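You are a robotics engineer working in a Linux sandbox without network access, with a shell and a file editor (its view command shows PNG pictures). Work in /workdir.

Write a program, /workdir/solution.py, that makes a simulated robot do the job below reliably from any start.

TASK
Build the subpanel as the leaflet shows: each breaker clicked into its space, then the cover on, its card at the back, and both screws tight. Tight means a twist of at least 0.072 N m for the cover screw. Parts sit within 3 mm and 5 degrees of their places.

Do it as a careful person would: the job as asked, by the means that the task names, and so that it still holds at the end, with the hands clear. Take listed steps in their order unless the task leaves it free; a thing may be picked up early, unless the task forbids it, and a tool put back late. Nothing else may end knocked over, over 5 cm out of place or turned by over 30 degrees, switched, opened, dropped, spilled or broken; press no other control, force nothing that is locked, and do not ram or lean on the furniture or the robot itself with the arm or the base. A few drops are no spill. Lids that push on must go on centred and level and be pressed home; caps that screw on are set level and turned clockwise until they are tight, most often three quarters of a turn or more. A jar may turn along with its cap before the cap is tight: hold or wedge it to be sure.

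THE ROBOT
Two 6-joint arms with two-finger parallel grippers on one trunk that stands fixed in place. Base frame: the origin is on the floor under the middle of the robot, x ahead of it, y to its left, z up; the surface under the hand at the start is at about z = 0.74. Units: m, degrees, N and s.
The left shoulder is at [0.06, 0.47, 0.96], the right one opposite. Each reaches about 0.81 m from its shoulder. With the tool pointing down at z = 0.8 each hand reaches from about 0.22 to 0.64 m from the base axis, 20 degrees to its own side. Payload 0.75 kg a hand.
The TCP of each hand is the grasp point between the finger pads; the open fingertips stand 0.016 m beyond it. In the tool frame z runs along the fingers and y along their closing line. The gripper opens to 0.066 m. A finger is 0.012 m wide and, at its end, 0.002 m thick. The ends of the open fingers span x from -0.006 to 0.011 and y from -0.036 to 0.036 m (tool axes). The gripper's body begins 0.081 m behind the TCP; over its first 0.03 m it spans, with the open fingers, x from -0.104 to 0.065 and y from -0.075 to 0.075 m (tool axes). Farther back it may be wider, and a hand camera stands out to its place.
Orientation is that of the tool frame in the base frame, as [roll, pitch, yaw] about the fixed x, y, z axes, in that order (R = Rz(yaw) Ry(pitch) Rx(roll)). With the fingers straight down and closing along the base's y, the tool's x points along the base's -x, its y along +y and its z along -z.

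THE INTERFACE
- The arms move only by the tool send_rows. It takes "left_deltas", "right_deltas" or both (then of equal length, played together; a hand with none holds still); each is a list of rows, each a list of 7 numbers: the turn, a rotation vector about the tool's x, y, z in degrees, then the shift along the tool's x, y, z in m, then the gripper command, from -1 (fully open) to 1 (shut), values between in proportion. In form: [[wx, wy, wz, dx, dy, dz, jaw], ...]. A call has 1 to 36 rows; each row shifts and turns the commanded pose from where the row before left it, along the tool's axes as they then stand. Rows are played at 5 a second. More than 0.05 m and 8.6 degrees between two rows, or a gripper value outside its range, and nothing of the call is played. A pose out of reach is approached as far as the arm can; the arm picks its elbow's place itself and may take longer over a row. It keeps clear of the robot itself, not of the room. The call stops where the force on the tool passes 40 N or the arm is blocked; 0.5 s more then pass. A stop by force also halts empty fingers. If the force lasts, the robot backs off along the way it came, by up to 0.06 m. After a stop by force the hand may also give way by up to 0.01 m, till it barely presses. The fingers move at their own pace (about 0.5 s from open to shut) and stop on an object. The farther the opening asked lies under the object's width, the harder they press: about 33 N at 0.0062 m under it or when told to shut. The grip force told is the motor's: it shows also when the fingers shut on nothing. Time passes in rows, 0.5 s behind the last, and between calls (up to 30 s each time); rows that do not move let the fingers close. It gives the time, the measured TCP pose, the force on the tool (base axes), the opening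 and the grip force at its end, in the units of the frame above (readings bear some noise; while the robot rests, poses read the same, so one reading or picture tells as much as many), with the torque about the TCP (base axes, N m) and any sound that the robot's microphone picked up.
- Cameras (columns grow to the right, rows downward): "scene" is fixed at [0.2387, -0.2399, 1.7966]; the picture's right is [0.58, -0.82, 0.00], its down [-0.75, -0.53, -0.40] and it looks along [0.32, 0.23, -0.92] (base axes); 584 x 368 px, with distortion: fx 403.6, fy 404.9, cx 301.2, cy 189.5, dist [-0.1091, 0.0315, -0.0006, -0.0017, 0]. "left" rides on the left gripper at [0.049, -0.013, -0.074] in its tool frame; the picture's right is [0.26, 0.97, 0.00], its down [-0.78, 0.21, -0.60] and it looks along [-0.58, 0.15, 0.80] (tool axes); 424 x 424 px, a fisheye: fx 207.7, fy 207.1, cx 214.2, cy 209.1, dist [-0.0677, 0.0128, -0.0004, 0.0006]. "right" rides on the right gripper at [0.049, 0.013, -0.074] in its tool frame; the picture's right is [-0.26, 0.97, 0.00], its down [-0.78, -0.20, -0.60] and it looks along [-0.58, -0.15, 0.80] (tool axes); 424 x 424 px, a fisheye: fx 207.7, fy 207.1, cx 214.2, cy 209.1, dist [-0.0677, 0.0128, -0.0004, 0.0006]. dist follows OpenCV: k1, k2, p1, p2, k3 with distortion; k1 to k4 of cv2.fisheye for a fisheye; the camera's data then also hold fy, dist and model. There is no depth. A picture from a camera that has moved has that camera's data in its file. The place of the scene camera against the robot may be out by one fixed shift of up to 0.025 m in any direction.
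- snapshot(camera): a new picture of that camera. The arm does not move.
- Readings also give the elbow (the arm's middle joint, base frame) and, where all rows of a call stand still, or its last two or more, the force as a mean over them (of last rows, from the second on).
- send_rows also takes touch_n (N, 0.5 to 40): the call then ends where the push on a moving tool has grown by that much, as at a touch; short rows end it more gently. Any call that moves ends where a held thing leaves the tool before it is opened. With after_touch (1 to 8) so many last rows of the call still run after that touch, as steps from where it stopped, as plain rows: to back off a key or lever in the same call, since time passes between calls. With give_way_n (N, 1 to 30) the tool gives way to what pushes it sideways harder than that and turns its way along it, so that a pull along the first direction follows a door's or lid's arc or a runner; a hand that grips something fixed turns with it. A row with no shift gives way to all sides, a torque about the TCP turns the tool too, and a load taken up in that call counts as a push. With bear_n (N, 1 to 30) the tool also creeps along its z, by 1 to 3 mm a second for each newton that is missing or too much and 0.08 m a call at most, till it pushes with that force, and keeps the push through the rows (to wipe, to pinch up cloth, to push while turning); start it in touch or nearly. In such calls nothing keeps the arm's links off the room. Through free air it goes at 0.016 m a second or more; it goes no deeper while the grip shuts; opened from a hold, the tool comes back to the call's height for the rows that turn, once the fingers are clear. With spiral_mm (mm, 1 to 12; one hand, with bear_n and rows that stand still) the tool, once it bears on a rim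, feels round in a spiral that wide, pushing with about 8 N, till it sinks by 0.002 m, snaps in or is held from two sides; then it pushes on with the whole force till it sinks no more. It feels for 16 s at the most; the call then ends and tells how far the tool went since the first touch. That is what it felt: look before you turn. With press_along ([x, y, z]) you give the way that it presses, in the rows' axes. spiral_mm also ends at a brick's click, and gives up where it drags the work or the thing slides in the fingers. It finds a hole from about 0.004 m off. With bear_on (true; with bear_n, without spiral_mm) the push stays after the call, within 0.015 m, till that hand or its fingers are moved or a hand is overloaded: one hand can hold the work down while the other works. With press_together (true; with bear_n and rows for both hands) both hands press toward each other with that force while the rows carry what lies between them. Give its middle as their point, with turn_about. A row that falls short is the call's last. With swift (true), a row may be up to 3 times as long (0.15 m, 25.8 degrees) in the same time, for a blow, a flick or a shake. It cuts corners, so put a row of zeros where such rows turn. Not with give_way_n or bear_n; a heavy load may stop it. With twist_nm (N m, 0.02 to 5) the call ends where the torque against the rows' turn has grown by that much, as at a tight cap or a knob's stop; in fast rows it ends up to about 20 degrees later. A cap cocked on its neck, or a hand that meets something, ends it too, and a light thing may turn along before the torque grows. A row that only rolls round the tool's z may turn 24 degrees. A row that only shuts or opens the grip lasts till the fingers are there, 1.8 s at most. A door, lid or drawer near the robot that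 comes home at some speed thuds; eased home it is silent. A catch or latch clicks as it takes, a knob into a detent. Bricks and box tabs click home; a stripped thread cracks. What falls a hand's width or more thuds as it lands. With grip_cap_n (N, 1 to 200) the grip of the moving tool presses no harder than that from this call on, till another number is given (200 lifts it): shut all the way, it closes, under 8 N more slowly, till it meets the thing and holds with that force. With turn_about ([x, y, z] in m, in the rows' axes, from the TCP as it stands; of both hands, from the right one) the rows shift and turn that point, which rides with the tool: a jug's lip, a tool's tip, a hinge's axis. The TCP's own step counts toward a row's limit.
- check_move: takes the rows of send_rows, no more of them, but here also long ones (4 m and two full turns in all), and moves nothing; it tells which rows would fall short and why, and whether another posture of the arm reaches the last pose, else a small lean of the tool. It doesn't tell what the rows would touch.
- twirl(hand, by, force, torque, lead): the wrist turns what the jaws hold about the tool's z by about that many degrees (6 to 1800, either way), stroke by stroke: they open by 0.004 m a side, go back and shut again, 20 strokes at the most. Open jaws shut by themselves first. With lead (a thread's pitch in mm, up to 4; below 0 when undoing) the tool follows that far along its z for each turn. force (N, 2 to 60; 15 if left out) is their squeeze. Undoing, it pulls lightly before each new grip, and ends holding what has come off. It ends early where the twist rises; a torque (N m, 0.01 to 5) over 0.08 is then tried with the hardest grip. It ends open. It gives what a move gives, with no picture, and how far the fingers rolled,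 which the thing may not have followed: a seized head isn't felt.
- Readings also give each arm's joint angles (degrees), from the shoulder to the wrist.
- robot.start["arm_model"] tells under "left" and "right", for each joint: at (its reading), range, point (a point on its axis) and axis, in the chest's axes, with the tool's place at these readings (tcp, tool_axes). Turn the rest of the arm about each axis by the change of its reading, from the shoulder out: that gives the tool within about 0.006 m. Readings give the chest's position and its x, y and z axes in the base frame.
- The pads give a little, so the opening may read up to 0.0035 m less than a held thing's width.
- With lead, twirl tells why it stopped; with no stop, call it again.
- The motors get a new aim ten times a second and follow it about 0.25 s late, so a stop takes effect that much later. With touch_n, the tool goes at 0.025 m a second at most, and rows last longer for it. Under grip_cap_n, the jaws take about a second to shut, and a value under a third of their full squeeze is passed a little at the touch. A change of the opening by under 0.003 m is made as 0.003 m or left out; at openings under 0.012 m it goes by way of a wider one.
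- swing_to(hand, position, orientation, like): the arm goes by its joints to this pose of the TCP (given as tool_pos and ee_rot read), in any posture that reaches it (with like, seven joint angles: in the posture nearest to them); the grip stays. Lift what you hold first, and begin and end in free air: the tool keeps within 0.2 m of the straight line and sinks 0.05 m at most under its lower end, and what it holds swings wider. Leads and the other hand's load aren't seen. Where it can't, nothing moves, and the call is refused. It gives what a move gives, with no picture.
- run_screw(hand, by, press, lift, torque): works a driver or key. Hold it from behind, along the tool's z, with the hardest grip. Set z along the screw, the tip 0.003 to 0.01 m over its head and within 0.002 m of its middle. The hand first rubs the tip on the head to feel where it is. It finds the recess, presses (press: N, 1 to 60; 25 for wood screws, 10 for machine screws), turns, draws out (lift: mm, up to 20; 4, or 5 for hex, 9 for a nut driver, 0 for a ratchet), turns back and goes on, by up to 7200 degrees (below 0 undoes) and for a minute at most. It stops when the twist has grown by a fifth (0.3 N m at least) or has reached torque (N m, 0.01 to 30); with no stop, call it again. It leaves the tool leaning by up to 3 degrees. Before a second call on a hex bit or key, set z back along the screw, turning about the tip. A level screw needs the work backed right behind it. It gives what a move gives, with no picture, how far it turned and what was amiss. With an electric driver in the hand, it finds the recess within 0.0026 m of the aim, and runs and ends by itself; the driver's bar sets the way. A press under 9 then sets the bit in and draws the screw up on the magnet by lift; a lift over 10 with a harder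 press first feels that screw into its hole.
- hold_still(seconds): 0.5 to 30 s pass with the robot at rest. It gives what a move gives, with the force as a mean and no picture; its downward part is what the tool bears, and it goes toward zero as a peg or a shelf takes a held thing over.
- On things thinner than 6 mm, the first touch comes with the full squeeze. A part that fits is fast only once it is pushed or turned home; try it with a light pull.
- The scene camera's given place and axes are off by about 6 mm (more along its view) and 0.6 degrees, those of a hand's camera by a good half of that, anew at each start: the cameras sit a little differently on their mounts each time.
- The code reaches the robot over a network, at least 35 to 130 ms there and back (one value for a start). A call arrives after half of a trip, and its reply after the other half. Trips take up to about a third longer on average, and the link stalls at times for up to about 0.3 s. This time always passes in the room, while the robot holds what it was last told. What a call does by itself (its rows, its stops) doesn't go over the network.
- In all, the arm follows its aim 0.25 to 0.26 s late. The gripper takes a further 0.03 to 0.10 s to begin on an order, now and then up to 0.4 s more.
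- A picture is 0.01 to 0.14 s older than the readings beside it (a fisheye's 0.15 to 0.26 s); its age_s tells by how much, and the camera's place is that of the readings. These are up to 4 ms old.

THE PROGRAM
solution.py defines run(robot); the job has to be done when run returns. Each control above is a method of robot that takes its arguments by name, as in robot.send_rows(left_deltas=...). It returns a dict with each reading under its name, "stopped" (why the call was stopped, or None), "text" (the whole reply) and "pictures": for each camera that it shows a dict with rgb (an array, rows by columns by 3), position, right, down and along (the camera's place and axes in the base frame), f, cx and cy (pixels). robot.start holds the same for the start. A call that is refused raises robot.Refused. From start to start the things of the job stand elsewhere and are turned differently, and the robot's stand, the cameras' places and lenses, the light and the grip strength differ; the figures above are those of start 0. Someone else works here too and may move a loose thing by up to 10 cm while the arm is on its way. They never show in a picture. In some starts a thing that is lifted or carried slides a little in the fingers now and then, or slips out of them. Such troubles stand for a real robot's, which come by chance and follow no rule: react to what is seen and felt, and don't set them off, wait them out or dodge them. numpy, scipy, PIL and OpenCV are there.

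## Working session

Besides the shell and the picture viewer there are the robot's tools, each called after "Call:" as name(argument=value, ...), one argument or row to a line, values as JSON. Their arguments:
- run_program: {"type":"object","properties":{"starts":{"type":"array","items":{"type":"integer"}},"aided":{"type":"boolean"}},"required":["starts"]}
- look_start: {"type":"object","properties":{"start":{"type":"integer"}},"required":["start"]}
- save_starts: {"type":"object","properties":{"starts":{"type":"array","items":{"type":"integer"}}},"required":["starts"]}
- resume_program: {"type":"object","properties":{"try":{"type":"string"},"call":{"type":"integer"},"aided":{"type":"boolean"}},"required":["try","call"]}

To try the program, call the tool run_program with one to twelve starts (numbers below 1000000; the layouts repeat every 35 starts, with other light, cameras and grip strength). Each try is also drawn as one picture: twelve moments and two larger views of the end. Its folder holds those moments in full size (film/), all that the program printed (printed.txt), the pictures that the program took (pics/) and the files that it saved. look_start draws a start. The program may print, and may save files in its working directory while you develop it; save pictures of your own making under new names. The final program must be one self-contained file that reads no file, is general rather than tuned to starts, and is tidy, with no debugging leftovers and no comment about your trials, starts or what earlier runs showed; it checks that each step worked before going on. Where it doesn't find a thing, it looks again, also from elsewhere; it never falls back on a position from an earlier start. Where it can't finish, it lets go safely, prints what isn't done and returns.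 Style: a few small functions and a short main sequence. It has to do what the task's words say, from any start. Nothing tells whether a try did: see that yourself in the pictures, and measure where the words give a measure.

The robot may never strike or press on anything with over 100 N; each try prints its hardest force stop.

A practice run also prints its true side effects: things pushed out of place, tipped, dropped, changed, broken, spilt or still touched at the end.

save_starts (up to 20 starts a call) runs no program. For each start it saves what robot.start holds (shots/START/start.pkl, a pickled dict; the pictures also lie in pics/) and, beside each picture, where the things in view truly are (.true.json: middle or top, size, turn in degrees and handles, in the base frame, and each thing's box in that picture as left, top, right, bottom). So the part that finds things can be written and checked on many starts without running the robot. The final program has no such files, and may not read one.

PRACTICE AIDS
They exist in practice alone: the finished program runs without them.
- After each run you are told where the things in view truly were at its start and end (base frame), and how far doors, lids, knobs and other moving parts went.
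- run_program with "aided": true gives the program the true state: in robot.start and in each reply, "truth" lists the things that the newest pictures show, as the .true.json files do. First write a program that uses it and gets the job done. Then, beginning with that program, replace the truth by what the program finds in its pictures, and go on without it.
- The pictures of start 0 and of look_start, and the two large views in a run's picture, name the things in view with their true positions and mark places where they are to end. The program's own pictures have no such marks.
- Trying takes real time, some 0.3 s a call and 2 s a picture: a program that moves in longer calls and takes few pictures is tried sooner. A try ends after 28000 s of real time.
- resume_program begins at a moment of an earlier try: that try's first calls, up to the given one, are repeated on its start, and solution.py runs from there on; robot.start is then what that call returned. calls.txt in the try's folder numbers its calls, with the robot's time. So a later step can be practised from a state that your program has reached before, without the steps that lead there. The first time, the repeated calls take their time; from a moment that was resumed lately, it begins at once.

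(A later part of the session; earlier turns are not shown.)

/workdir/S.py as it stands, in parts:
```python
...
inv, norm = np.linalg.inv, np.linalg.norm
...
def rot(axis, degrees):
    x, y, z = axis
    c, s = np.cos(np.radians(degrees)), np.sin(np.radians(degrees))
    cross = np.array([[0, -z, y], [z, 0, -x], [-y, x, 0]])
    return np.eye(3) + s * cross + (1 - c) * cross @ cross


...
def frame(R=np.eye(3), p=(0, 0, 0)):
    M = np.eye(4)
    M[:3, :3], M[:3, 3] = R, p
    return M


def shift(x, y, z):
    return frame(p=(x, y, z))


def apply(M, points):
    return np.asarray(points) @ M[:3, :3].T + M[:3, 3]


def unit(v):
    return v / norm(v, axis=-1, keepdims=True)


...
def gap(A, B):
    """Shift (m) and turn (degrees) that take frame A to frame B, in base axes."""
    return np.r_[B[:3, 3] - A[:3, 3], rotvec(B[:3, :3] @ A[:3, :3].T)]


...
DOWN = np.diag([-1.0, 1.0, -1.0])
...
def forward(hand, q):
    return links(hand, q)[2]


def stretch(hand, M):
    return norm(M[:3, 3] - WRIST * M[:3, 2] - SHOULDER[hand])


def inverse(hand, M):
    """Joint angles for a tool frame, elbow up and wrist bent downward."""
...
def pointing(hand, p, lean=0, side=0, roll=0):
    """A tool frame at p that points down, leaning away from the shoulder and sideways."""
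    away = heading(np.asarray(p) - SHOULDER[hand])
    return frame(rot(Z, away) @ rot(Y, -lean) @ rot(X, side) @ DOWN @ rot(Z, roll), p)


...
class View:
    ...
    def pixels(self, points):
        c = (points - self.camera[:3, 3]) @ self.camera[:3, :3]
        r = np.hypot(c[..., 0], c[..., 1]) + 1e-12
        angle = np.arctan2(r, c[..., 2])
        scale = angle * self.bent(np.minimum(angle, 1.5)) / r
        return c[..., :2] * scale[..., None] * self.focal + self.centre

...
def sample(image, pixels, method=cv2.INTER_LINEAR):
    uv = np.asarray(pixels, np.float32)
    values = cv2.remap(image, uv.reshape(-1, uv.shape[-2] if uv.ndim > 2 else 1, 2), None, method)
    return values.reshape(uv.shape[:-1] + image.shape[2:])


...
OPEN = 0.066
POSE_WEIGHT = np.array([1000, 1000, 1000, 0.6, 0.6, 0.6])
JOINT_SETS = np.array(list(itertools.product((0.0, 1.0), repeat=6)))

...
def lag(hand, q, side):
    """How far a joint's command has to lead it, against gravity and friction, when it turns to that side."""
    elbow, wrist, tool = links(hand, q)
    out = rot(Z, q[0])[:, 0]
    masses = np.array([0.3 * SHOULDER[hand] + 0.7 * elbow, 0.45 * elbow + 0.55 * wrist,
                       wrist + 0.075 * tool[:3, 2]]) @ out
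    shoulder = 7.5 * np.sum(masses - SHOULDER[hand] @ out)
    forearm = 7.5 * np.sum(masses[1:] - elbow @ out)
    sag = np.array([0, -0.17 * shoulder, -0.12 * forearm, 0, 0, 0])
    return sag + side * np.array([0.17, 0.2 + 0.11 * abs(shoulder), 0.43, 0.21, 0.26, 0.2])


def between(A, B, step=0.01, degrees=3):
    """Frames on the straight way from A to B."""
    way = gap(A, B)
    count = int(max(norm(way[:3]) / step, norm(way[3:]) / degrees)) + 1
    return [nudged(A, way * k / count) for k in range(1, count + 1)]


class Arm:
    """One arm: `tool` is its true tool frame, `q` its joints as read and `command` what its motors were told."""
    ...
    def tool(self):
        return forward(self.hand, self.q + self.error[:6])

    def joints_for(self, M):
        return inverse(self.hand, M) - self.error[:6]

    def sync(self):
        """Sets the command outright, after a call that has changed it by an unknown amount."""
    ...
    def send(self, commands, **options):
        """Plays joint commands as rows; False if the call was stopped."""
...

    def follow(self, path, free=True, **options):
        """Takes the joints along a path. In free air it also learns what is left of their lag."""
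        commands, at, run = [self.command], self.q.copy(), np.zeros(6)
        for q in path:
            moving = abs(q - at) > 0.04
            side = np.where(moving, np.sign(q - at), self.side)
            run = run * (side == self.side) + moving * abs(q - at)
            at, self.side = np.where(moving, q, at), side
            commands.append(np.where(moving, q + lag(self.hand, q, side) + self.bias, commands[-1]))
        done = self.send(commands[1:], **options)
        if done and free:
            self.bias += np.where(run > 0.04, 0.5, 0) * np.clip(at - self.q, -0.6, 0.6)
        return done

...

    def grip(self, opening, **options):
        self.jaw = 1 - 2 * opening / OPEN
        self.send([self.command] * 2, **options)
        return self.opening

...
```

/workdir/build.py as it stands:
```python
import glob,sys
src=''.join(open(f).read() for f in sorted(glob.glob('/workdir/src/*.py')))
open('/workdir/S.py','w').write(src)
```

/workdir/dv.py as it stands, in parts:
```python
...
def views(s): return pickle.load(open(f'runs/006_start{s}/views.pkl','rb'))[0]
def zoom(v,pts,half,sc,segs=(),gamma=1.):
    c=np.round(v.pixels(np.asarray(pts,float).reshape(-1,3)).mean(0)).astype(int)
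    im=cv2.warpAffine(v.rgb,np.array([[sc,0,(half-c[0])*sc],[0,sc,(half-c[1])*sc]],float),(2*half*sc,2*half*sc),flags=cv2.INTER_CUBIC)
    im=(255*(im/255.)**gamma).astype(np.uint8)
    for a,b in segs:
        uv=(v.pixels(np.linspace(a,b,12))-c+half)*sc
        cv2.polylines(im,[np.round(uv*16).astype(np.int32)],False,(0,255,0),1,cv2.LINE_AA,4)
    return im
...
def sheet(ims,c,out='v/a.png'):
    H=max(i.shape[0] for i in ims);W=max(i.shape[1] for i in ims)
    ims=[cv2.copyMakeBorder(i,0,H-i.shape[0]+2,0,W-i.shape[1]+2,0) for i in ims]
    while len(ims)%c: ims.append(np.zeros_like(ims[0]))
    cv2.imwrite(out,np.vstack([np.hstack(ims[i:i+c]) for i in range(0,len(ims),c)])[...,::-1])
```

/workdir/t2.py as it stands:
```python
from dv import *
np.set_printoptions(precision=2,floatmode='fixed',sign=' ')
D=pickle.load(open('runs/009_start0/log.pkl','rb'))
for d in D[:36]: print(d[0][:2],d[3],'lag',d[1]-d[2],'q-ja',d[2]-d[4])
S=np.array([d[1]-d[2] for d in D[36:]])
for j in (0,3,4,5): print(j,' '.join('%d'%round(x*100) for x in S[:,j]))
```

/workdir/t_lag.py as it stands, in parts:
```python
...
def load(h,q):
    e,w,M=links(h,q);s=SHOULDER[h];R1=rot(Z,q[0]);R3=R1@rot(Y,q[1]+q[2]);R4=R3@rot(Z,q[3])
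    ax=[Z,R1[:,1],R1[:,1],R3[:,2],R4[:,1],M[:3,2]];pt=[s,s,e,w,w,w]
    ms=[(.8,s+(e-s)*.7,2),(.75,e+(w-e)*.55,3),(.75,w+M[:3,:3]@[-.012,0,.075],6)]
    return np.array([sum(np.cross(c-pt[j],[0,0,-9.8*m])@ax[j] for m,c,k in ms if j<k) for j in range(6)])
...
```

```bash
cd /workdir && python3 t2.py
```

```text
go 4.8 lag [-0.18 -0.34  0.36  0.11 -0.44 -0.35] q-ja [-0.02 -0.07  0.00  0.00 -0.14  0.05]
ho 6.0 lag [-0.10 -0.42  0.30  0.11 -0.41 -0.27] q-ja [ 0.00  0.01  0.06  0.00 -0.07  0.07]
ho 7.1 lag [-0.09 -0.47  0.30  0.11 -0.46 -0.26] q-ja [-0.01 -0.04  0.06  0.00 -0.02  0.06]
ho 8.2 lag [-0.09 -0.45  0.25  0.11 -0.43 -0.26] q-ja [-0.01 -0.06  0.01  0.00 -0.05  0.06]
go 9.2 lag [ 0.17 -0.39  0.47  0.06 -0.50  0.05] q-ja [-0.04  0.05  0.02 -0.02  0.02  0.07]
ho 10.3 lag [ 0.12 -0.42  0.32  0.06 -0.32 -0.00] q-ja [ 0.01 -0.02  0.08 -0.02 -0.06  0.03]
ho 11.5 lag [ 0.12 -0.47  0.31  0.06 -0.36 -0.01] q-ja [ 0.02  0.03 -0.02 -0.02 -0.01  0.03]
ho 15.1 lag [ 0.08 -0.51  0.16  0.06 -0.28  0.06] q-ja [ 0.06 -0.03  0.03 -0.02 -0.10 -0.03]
go 16.3 lag [-0.21 -2.59 -0.48  0.21 -0.05 -0.01] q-ja [ 0.03  0.09 -0.02  0.01  0.03  0.10]
ho 17.5 lag [-0.17 -2.49 -0.49  0.21 -0.04  0.02] q-ja [-0.00 -0.01 -0.00  0.01 -0.09  0.07]
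ho 18.6 lag [-0.16 -2.46 -0.45  0.21 -0.02  0.03] q-ja [-0.01 -0.05  0.06  0.01 -0.11 -0.05]
ho 22.2 lag [-0.15 -2.39 -0.26  0.21 -0.08  0.05] q-ja [-0.03 -0.02  0.06  0.01 -0.05 -0.06]
go 23.3 lag [ 0.19 -0.24 -0.92 -0.26  0.13  0.33] q-ja [ 0.02  0.08 -0.11  0.00  0.02  0.09]
ho 24.4 lag [ 0.16 -0.23 -0.93 -0.26  0.23  0.30] q-ja [ 0.05 -0.02 -0.00  0.00 -0.08  0.12]
ho 25.5 lag [ 0.20 -0.27 -0.83 -0.26  0.17  0.34] q-ja [ 0.01  0.01 -0.00  0.00 -0.12  0.08]
ho 29.2 lag [ 0.17 -0.36 -0.63 -0.26  0.06  0.32] q-ja [-0.07  0.10 -0.10  0.00 -0.01  0.01]
go 30.2 lag [-0.16 -2.47  0.29 -0.31 -0.16  0.00] q-ja [-0.04  0.02 -0.01  0.01 -0.01  0.03]
ho 31.4 lag [-0.12 -2.23 -0.06 -0.31 -0.04  0.04] q-ja [ 0.02 -0.02  0.04  0.01 -0.12  0.09]
ho 32.5 lag [-0.11 -2.20 -0.12 -0.31 -0.02  0.06] q-ja [ 0.01 -0.06  0.10  0.01 -0.14  0.08]
ho 36.1 lag [-0.08 -2.13 -0.19 -0.31 -0.02  0.09] q-ja [-0.02 -0.03  0.07  0.01 -0.04  0.04]
go 37.2 lag [ 0.29 -0.06 -0.10 -0.37 -0.11  0.61] q-ja [-0.05  0.00  0.02  0.01 -0.02  0.01]
ho 38.3 lag [ 0.26 -0.09 -0.25 -0.37  0.07  0.58] q-ja [-0.02 -0.06  0.07  0.01 -0.10  0.04]
ho 39.5 lag [ 0.26 -0.14 -0.25 -0.37  0.03  0.57] q-ja [-0.01 -0.01  0.07  0.01 -0.05  0.05]
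ho 43.1 lag [ 0.19 -0.19 -0.33 -0.26  0.04  0.47] q-ja [ 0.05  0.03  0.04 -0.10 -0.07  0.15]
go 44.3 lag [ 0.22 -2.43 -0.65 -0.37  0.05  0.28] q-ja [ 0.02  0.08 -0.03  0.01  0.05 -0.01]
ho 45.5 lag [ 0.23 -2.37 -0.52 -0.37 -0.04  0.28] q-ja [ 0.02  0.02 -0.05  0.01  0.03 -0.01]
ho 46.6 lag [ 0.17 -2.31 -0.51 -0.26 -0.01  0.19] q-ja [ 0.07 -0.04  0.04 -0.10  0.00  0.07]
ho 50.2 lag [ 0.17 -2.25 -0.38 -0.26  0.01  0.19] q-ja [-0.03  0.00  0.01 -0.00 -0.11  0.07]
go 51.2 lag [ 0.31 -0.14 -1.01 -0.26  0.28  0.08] q-ja [-0.03 -0.00  0.06 -0.00 -0.06  0.07]
ho 52.3 lag [ 0.31 -0.21 -0.86 -0.26  0.20  0.07] q-ja [-0.02  0.07  0.01 -0.00 -0.08  0.08]
ho 53.5 lag [ 0.30 -0.18 -0.89 -0.25  0.28  0.06] q-ja [-0.01 -0.07  0.03 -0.01 -0.17  0.09]
ho 57.1 lag [ 0.26 -0.26 -0.64 -0.25  0.13  0.13] q-ja [ 0.03  0.02 -0.01 -0.01 -0.01  0.03]
go 58.3 lag [ 0.05 -2.40  0.23 -0.26 -0.06 -0.03] q-ja [-0.04  0.05 -0.10  0.00  0.05  0.06]
ho 59.4 lag [ 0.06 -2.35  0.10 -0.26  0.01 -0.02] q-ja [-0.06 -0.00 -0.08  0.00 -0.02  0.04]
ho 60.5 lag [ 0.08 -2.33  0.07 -0.26  0.02  0.00] q-ja [ 0.02  0.08 -0.05  0.00 -0.03  0.02]
ho 64.2 lag [ 0.09 -2.12 -0.21 -0.26  0.20  0.02] q-ja [ 0.01 -0.03  0.14  0.00 -0.11  0.01]
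0 15 18 10 14 6 7 11 14 15 23 14 17 16 11 14 18 21 7 10 12 16 9 8 11 14 21 24 27 30 15 11 11 2 -1 -4 -7 -6 -14 -17 -7 -10 2 2 -2 -4 -7 0 -9 -11 -10 -6 3 0 -3 -7 -12 -5 -8 6 -3
3 -18 -10 -2 6 14 1 9 17 5 2 11 19 6 14 22 0 9 17 25 34 23 21 8 17 25 1 9 -1 7 16 8 -11 -9 -17 -25 -33 0 2 -6 -15 -23 -32 1 -7 -17 -25 -33 11 3 -6 -14 -24 -32 13 4 -4 -12 -20 -28 5
4 9 -3 -15 -14 -28 -34 -47 -47 -39 -53 -51 -64 -32 -46 -42 -19 -2 -7 -18 -18 -34 -31 -53 -52 -67 -64 -79 -9 -18 -12 -4 8 2 11 18 26 33 -14 -7 -5 2 12 22 34 -8 -5 9 16 22 -11 -4 4 16 18 32 6 13 19 24 -20
5 11 18 24 32 18 30 37 44 16 21 16 23 22 31 38 27 24 14 21 27 -9 -9 -9 -3 4 26 32 38 46 45 36 37 20 13 6 -1 2 -15 -22 -16 -23 -14 -12 -10 -6 -14 -10 -10 -26 -29 -29 17 10 -4 -12 -21 -18 -24 -15 -20
```

```bash
cd /workdir && python3 - <<'E'
s=open('src/b_arm.py').read()
s=s.replace("""    sag = np.array([0, -0.17 * shoulder, -0.12 * forearm, 0, 0, 0])
    return sag + side * np.array([0.17, 0.2 + 0.11 * abs(shoulder), 0.43, 0.21, 0.26, 0.2])""","""    sag = np.array([0, -0.18 * shoulder, -0.12 * forearm, 0, 0, 0])
    return sag + side * np.array([0.2, 0.54 + 0.085 * abs(shoulder), 0.48, 0.26, 0.28, 0.24])""")
a=s.index("    def follow(");b=s.index("    def grip(")
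s=s[:a]+'''    def follow(self, path, extra=0.0, free=True, **options):
        """Takes the joints along a path. In free air it also learns what is left of their lag."""
        commands, at, run = [self.command], self.q.copy(), np.zeros(6)
        for q in path:
            moving = abs(q - at) > 0.04
            side = np.where(moving, np.sign(q - at), self.side)
            run = run * (side == self.side) + moving * abs(q - at)
            at, self.side = np.where(moving, q, at), side
            commands.append(np.where(moving, q + lag(self.hand, q, side) + self.bias + extra, commands[-1]))
        done = self.send(commands[1:] + commands[-1:] * 2, **options)
        if done and free:
            self.bias += np.where(run > 0.5, 0.25, 0) * np.clip(at - self.q, -0.6, 0.6)
        return done

    def line(self, M, step=0.01, **options):
        return self.follow([self.joints_for(F) for F in between(self.tool, M, step, 300 * step)], **options)

    def settle(self, M, within=0.8, tries=8):
        """Brings the tool to within so many mm of a frame, turning as few of the sticky joints as will do."""
        extra = np.zeros(6)
        for _ in range(tries):
            miss = gap(self.tool, M) * POSE_WEIGHT
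            if norm(miss[:2]) < within and abs(miss[2]) < 1.5 * within and norm(miss[3:]) < 0.8:
                break
            q = self.q + self.error[:6]
            J = np.array([gap(self.tool, forward(self.hand, q + d)) for d in np.eye(6) * 0.01]).T * 100
            J *= POSE_WEIGHT[:, None]
            steps = np.linalg.pinv(J * JOINT_SETS[:, None, :]) @ miss
            cost = ((steps @ J.T - miss) ** 2).sum(1) + JOINT_SETS @ (JOINT_JUMP * norm(J, axis=0)) ** 2
            goal = self.q + steps[cost.argmin()]
            self.follow([goal], extra, free=False)
            extra += 0.6 * (goal - self.q) * JOINT_SETS[cost.argmin()]
        return norm(gap(self.tool, M)[:3]) * 1000

'''+s[b:]
s=s.replace("JOINT_SETS = np.array(list(itertools.product((0.0, 1.0), repeat=6)))","JOINT_SETS = np.array(list(itertools.product((0.0, 1.0), repeat=6)))[1:]\nJOINT_JUMP = np.array([0.06, 0.12, 0.14, 0.17, 0.25, 0.2])")
s=s.replace("POSE_WEIGHT = np.array([1000, 1000, 1000, 0.6, 0.6, 0.6])","POSE_WEIGHT = np.array([1000, 1000, 700, 0.5, 0.5, 0.6])")
open('src/b_arm.py','w').write(s)
E
python3 build.py; cat > ex.py <<'E'
"""experiment helpers"""
from S import *
import pickle
LOG=open('log.txt','w')
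def log(*a): print(*a,file=LOG,flush=True)
np.set_printoptions(precision=4,suppress=True,linewidth=170)
V=[]
def arms(robot,s=0):
    L,R=Arm(robot,'left'),Arm(robot,'right')
    V0,m,err=pickle.load(open(f'/workdir/runs/006_start{s}/views.pkl','rb'))
    L.error,R.error=err['left'],err['right'];L.mount,R.mount=m['left'],m['right']
    return L,R
def go(a,M):
    q1=a.joints_for(M);n=int(abs(q1-a.q).max()/4)+1
    assert stretch(a.hand,M)<.603,stretch(a.hand,M)
    a.follow(np.linspace(a.q,q1,n+1)[1:])
def look(a,tag=''):
    v=a.look();v.tag=tag;V.append(v);pickle.dump(V,open('views.pkl','wb'));return v
def truth(robot,names,cam='scene'):
    for t in robot.snapshot(camera=cam).get('truth',[]):
        if any(n in t['name'] for n in names): log('  truth',t['name'],t['centre'],t['yaw'],t['tilt'])
def closeup(a,p,dist,le,si,ro,tag,zmin=.86):
    M=pointing(a.hand,p,le,si,ro);C=M@a.mount
    d=unit(C[:3,2]-.5*C[:3,1]);M[:3,3]+=np.array(p)-d*dist-C[:3,3]
    q=inverse(a.hand,M)
    if stretch(a.hand,M)>.6 or M[2,3]<zmin or not 10<q[4]<120 or abs(q[5])>168: log('skip',tag,le,si,ro,stretch(a.hand,M),M[2,3],q);return
    go(a,shift(0,0,.02)@M if stretch(a.hand,shift(0,0,.02)@M)<.6 else M);a.line(M);look(a,tag)
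E
cat > solution.py <<'E'
import sys; sys.path.insert(0,'/workdir')
from ex import *
def run(robot):
    L,R=arms(robot);L.sync();R.sync();up=lambda M,h:shift(0,0,h)@M
    go(L,pointing('left',[.3,.5,1.0]))
    # screwdriver
    G=frame(rot(Z,68)@rot(Y,-20)@DOWN,[.483,-.048,.762])
    go(R,up(G,.12));R.line(up(G,.03));look(R,'driver');R.line(G);log('grip',R.grip(0),R.reply['right_grip_force'])
    R.line(up(G,.13));look(R,'driver held')
    P=frame(rot(Z,-30)@rot(Y,-20)@DOWN,[.42,-.7,.764]);go(R,up(P,.13));R.line(P);R.grip(OPEN);R.line(up(P,.15))
    # box
    G=frame(rot(X,35)@rot(Z,90)@DOWN,[.541,-.097,.808]);R.grip(.04)
    go(R,up(G,.1));R.line(up(G,.04));look(R,'wall');R.line(G);log('grip',R.grip(0),R.force);truth(robot,['box'])
    for d in ([-.05,0,0],[-.1,0,0],[-.15,0,0],[-.2,0,0],[-.2,.04,0],[-.2,-.01,0]):
        T=shift(*d)@G;R.line(T,.008,free=False);log(d,gap(R.tool,T),R.force,R.opening,R.reply['right_torque']);truth(robot,['box'])
    R.grip(.03);R.line(up(R.tool,.08));R.grip(OPEN);truth(robot,['box'])
    for p in ([.42,-.11,.77],[.42,-.19,.77]):
        for le,si,ro in [(0,0,0),(20,0,0),(-20,0,0),(0,25,0),(0,-25,0),(5,0,90),(5,0,-90),(10,0,160)]:
            closeup(R,p,.19,le,si,ro,'box',.845)
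    go(R,pointing('right',[.5,-.3,.95]))
    for le,si,ro in [(5,0,0),(25,0,0),(10,20,0),(10,-20,0),(15,0,90),(15,0,-90)]:
        closeup(R,[.615,-.35,.745],.2,le,si,ro,'screw',.85)
    go(R,pointing('right',[.3,-.5,1.0]))
E
```

```text
(no output)
```

Call:
run_program(
  starts=[0],
  aided=true,
)

```text
start 0: the program ran to its end; ended at 246 s after 109 calls; force stops 0; side effects: none; picture: runs/010_start0/film.png
truly, at the start (base frame, m): panel cover middle [0.714, 0.253, 0.756], turned -107.0 degrees; double breaker middle [0.686, -0.311, 0.765], turned -64.0 degrees; single breaker middle [0.526, 0.136, 0.752], turned 10.0 degrees; single breaker middle [0.524, -0.308, 0.752], turned -4.0 degrees; single breaker middle [0.415, 0.16, 0.752], turned -102.0 degrees; single breaker middle [0.529, -0.392, 0.782], turned -98.0 degrees; single breaker middle [0.532, 0.278, 0.752], turned -2.0 degrees; single breaker middle [0.549, -0.47, 0.752], turned 169.0 degrees; panel screwdriver middle [0.465, -0.1, 0.755], turned -112.0 degrees; subpanel box middle [0.62, -0.1, 0.777], turned -90.0 degrees
truly, at the end (base frame, m): panel cover middle [0.714, 0.253, 0.756], turned -107.0 degrees; double breaker middle [0.686, -0.311, 0.765], turned -64.0 degrees; single breaker middle [0.526, 0.136, 0.752], turned 10.0 degrees; single breaker middle [0.524, -0.308, 0.752], turned -4.0 degrees; single breaker middle [0.415, 0.16, 0.752], turned -102.0 degrees; single breaker middle [0.529, -0.392, 0.782], turned -98.0 degrees; single breaker middle [0.532, 0.278, 0.752], turned -2.0 degrees; single breaker middle [0.549, -0.47, 0.752], turned 169.0 degrees; panel screwdriver middle [0.365, -0.678, 0.755], turned 152.0 degrees; cover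 screw holder middle [0.65, -0.43, 0.749], turned -90.0 degrees
```

```bash
cd /workdir && cat runs/010_start0/log.txt
```

```text
grip 0.0328 32.7
grip 0.0029 [ 0.8 -0.7  2.9]
  truth subpanel box [0.62, -0.1, 0.777] -90.0 0
[-0.05, 0, 0] [-0.0126  0.01    0.0011  0.0958  1.2035  1.3976] [15.4  2.7 -6. ] 0.0029 [0.04, 0.18, 0.2]
  truth subpanel box [0.581, -0.11, 0.777] -91.0 0
[-0.1, 0, 0] [-0.0151  0.0126  0.0012  0.075   0.7826  2.63  ] [14.7 -1.7 -5.4] 0.0029 [0.03, 0.13, -0.19]
  truth subpanel box [0.533, -0.114, 0.777] -93.0 0
[-0.15, 0, 0] [-0.0141  0.0109  0.0011  0.3309  0.4241  3.183 ] [13.  -2.1 -5.7] 0.0029 [-0.1, -0.06, -0.46]
  truth subpanel box [0.482, -0.113, 0.777] -95.0 0
[-0.2, 0, 0] [-0.0144  0.0086  0.0012  0.1289  0.2628  3.3326] [10.4 -2.2 -4.3] 0.0029 [-0.3, -0.09, -0.47]
  truth subpanel box [0.432, -0.111, 0.777] -95.0 0
[-0.2, 0.04, 0] [-0.0114  0.0124  0.0066  0.6345 -0.9156  2.6584] [ -0.4 -14.8  -0.7] 0.0036 [-0.24, -0.04, -0.51]
  truth subpanel box [0.428, -0.084, 0.777] -97.0 0
[-0.2, -0.01, 0] [ 0.004   0.0001  0.0064  0.5982  0.1386 -1.4775] [ 6.6  9.9 -8.4] 0.0029 [0.09, -0.3, 0.24]
  truth subpanel box [0.414, -0.11, 0.777] -89.0 0
  truth subpanel box [0.414, -0.11, 0.777] -89.0 0
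skip box -20 0 0 0.638597430470638 0.8706032109577383 [ 44.5856  69.9308  11.2181  -0.1618 118.8506  -0.4674]
```

```bash
cd /workdir
cat > t1.py <<'E'
from dv import *
V=pickle.load(open('runs/010_start0/views.pkl','rb'))
print([(i,v.tag) for i,v in enumerate(V)])
sheet([(255*(cv2.resize(V[i].rgb[:300],None,fx=1.9,fy=1.9,interpolation=cv2.INTER_CUBIC)/255.)**.7).astype(np.uint8) for i in (3,6,10,15)],2)
E
python3 t1.py
```

```text
[(0, 'driver'), (1, 'driver held'), (2, 'wall'), (3, 'box'), (4, 'box'), (5, 'box'), (6, 'box'), (7, 'box'), (8, 'box'), (9, 'box'), (10, 'box'), (11, 'box'), (12, 'box'), (13, 'box'), (14, 'box'), (15, 'box'), (16, 'box'), (17, 'box'), (18, 'screw'), (19, 'screw'), (20, 'screw'), (21, 'screw'), (22, 'screw'), (23, 'screw')]
```

View /workdir/v/a.png

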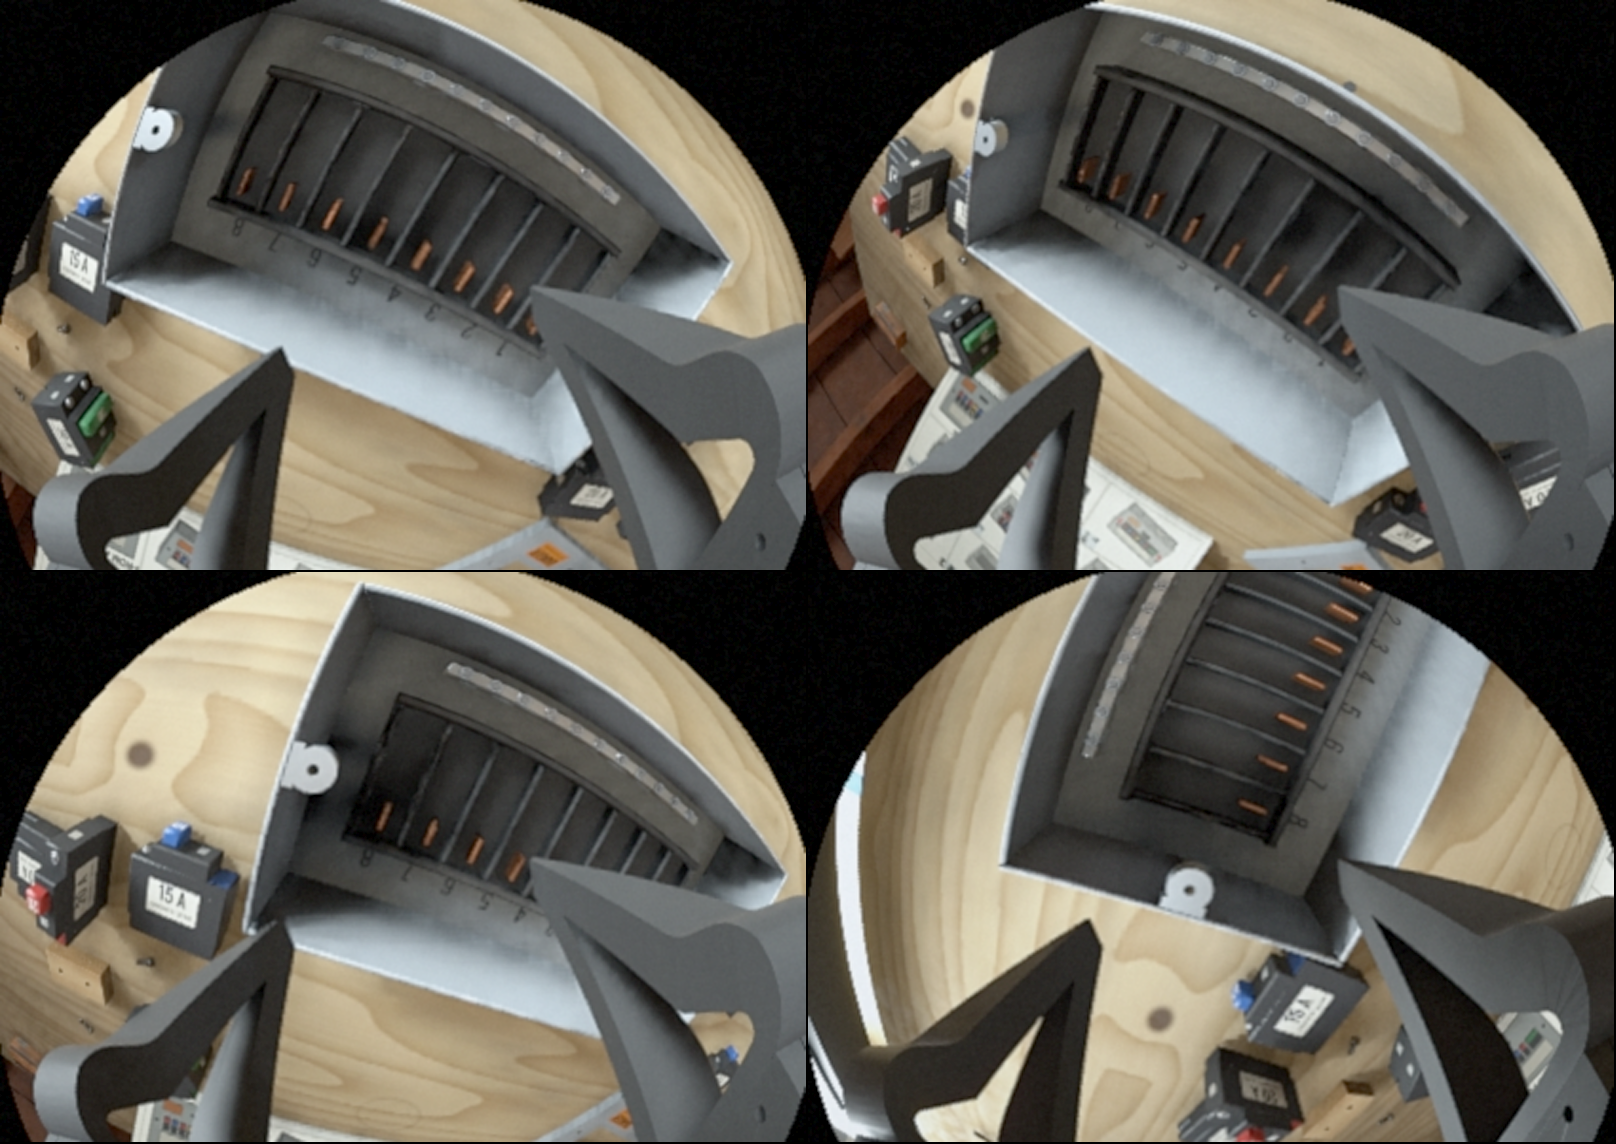

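```bash
cd /workdir && cat >> dv.py <<'E'
def fmask(v,grow=4):
    m=np.zeros(v.rgb.shape[:2],np.uint8)
    for s in(1,-1):
        w=v.opening/2
        P=np.array([[.003+a*hw,s*(w+t*b),z] for z,hw,t in((.0165,.006,.002),(-.05,.03,.024),(-.075,.03,.024)) for a in(1,-1) for b in(0,1)])
        Q=np.concatenate([np.linspace(a,b,6) for a in P for b in P])
        cv2.fillConvexPoly(m,cv2.convexHull(v.pixels(apply(v.tool,Q)).round().astype(np.int32)),1)
    m=cv2.dilate(m,np.ones((2*grow+1,)*2));y,x=np.mgrid[:424,:424]
    return (m==0)&(np.hypot(x-v.centre[0],y-v.centre[1])<205)
def ortho(Vs,M,x0,x1,y0,y1,res,gamma=1.,tick=.01,med=False):
    x,y=np.meshgrid(np.arange(x0,x1,res),np.arange(y1,y0,-res));P=apply(M,np.stack([x,y,0*x],-1));I=[];W=[]
    for v in Vs:
        uv=v.pixels(P);I.append(sample(v.rgb,uv,cv2.INTER_CUBIC).astype(np.float32));W.append(sample(fmask(v).astype(np.float32),uv)/norm(P-v.camera[:3,3],axis=-1)**3)
    I=np.array(I);W=np.array(W)[...,None];im=(I*W).sum(0)/(W.sum(0)+1e-6)
    im=(255*np.clip(im/255.,0,1)**gamma).astype(np.uint8)
    if tick:
      for a in np.arange(np.ceil(x0/tick)*tick,x1,tick):
        for b in np.arange(np.ceil(y0/tick)*tick,y1,tick):
            cv2.circle(im,(round((a-x0)/res),round((y1-b)/res)),1 if abs(a)<1e-6 or abs(b)<1e-6 else 0,(0,255,0),-1)
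    return im
E
cat > t1.py <<'E'
from dv import *
V=pickle.load(open('runs/010_start0/views.pkl','rb'))[3:18]
B=frame(rot(Z,1),[.414,-.106,.74])@frame(rot(Z,-90))
sheet([ortho(V,B@shift(0,0,h),-.145,.145,-.09,.09,.0004,.55) for h in(.074,.070,.017,.010)],2)
E
python3 t1.py
```

```text
(no output)
```

View /workdir/v/a.png

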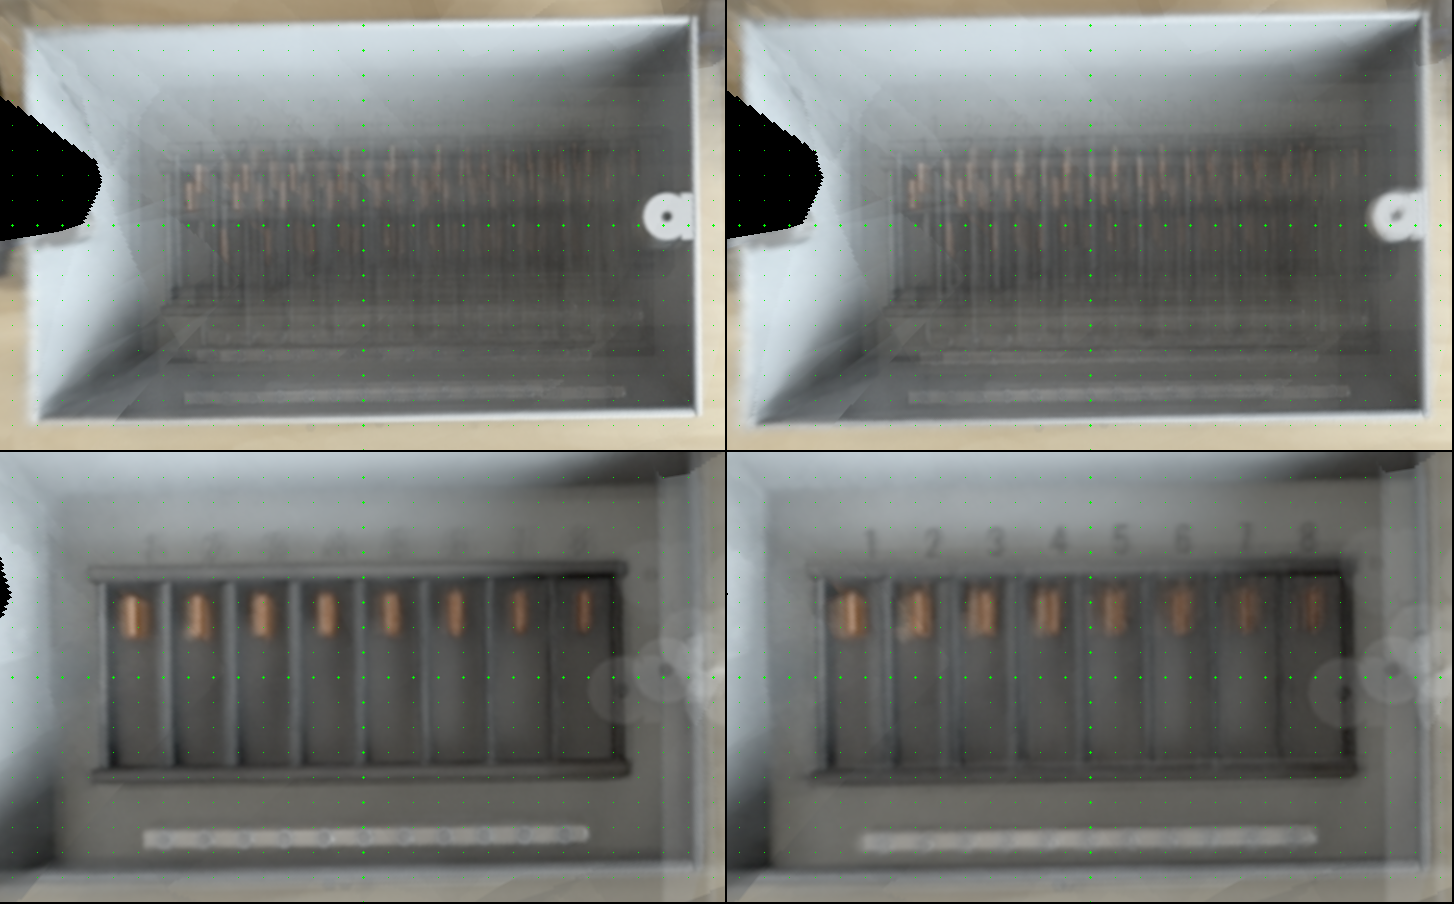

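```bash
cd /workdir && cat > t1.py <<'E'
from dv import *
V=pickle.load(open('runs/010_start0/views.pkl','rb'))
ims=[zoom(V[i],[.612,-.34,.743],30,5,gamma=.7) for i in range(18,24)]
ims+=[zoom(V[i],[.65,-.425,.755],50,3,gamma=.7) for i in (18,19,21)]
ims+=[zoom(V[i],[.416,-.195,.757],50,3,gamma=.5) for i in (10,15,16)]
ims+=[zoom(V[i],[.483,-.045,.757],150,1,gamma=.7) for i in (0,)]+[zoom(V[1],V[1].tool[:3,3],150,1,gamma=.7)]
V7=pickle.load(open('runs/007_start0/log.pkl','rb'))[1]
ims+=[zoom(V7[i],[.743,-.445,.743],30,5,gamma=.7) for i in (27,28,29)]
sheet(ims,6)
E
python3 t1.py
```

```text
(no output)
```

View /workdir/v/a.png

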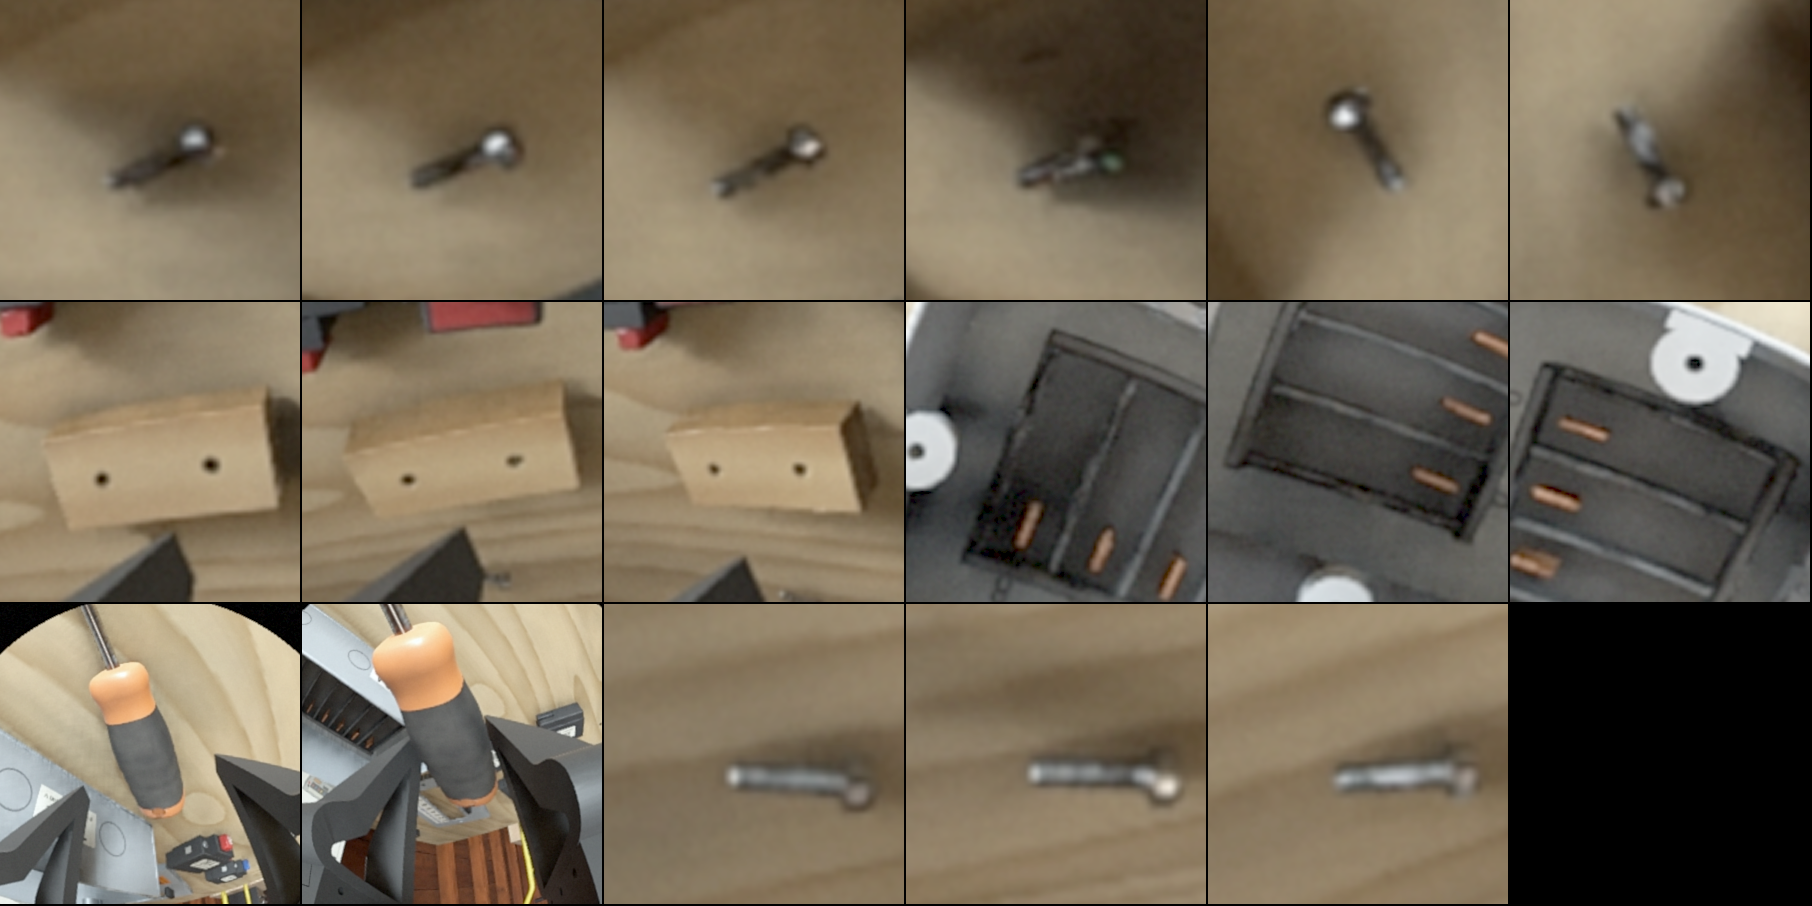

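```bash
cd /workdir && ls src runs
grep -rh -A8 '"cover screw"' shots/*/pics/*.true.json | head -0; python3 - <<'E'
import json,glob
seen=set()
for f in sorted(glob.glob('/workdir/shots/*/pics/*.true.json')):
    for t in json.load(open(f))['things']:
        k=(t['name'],tuple(t['size']),t['tilt'] if 'screw' in t['name'] else 0)
        if k not in seen: seen.add(k);print({a:b for a,b in t.items() if a!='box'})
E
```

```text
runs:
003_start1
004_start0
005_start3
006_start0
006_start1
006_start2
007_start0
008_start0
008_start1
009_start0
010_start0

src:
a_geom.py
b_arm.py
c_calib.py
{'name': 'panel cover', 'centre': [0.714, 0.253, 0.756], 'size': [0.278, 0.168, 0.033], 'yaw': -107.0, 'tilt': 0, 'foot_top_z': [0.74, 0.773]}
{'name': 'double breaker', 'centre': [0.686, -0.311, 0.765], 'size': [0.05, 0.076, 0.083], 'yaw': -64.0, 'tilt': 90, 'foot_top_z': [0.74, 0.79]}
{'name': 'single breaker', 'centre': [0.526, 0.136, 0.752], 'size': [0.025, 0.076, 0.083], 'yaw': 10.0, 'tilt': 90, 'foot_top_z': [0.74, 0.765]}
{'name': 'panel screwdriver', 'centre': [0.465, -0.1, 0.755], 'size': [0.204, 0.034, 0.031], 'yaw': -112.0, 'tilt': 0, 'foot_top_z': [0.74, 0.771], 'handles': [[0.485, -0.048, 0.755]]}
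{'name': 'subpanel box', 'centre': [0.62, -0.1, 0.777], 'size': [0.27, 0.16, 0.074], 'yaw': -90.0, 'tilt': 0, 'foot_top_z': [0.74, 0.814]}
{'name': 'cover screw holder', 'centre': [0.6, -0.33, 0.749], 'size': [0.08, 0.038, 0.019], 'yaw': -90.0, 'tilt': 0, 'foot_top_z': [0.74, 0.759]}
{'name': 'cover screw', 'centre': [0.476, -0.471, 0.743], 'size': [0.009, 0.009, 0.022], 'yaw': -149.0, 'tilt': 82, 'foot_top_z': [0.736, 0.75]}
{'name': 'cover screw', 'centre': [0.622, -0.48, 0.76], 'size': [0.009, 0.009, 0.022], 'yaw': -121.0, 'tilt': 0, 'foot_top_z': [0.749, 0.771]}
{'name': 'leaflet', 'centre': [0.824, -0.161, 0.873], 'size': [0.42, 0.193, 0.265], 'yaw': -100.0, 'tilt': 0, 'foot_top_z': [0.74, 1.005]}
```

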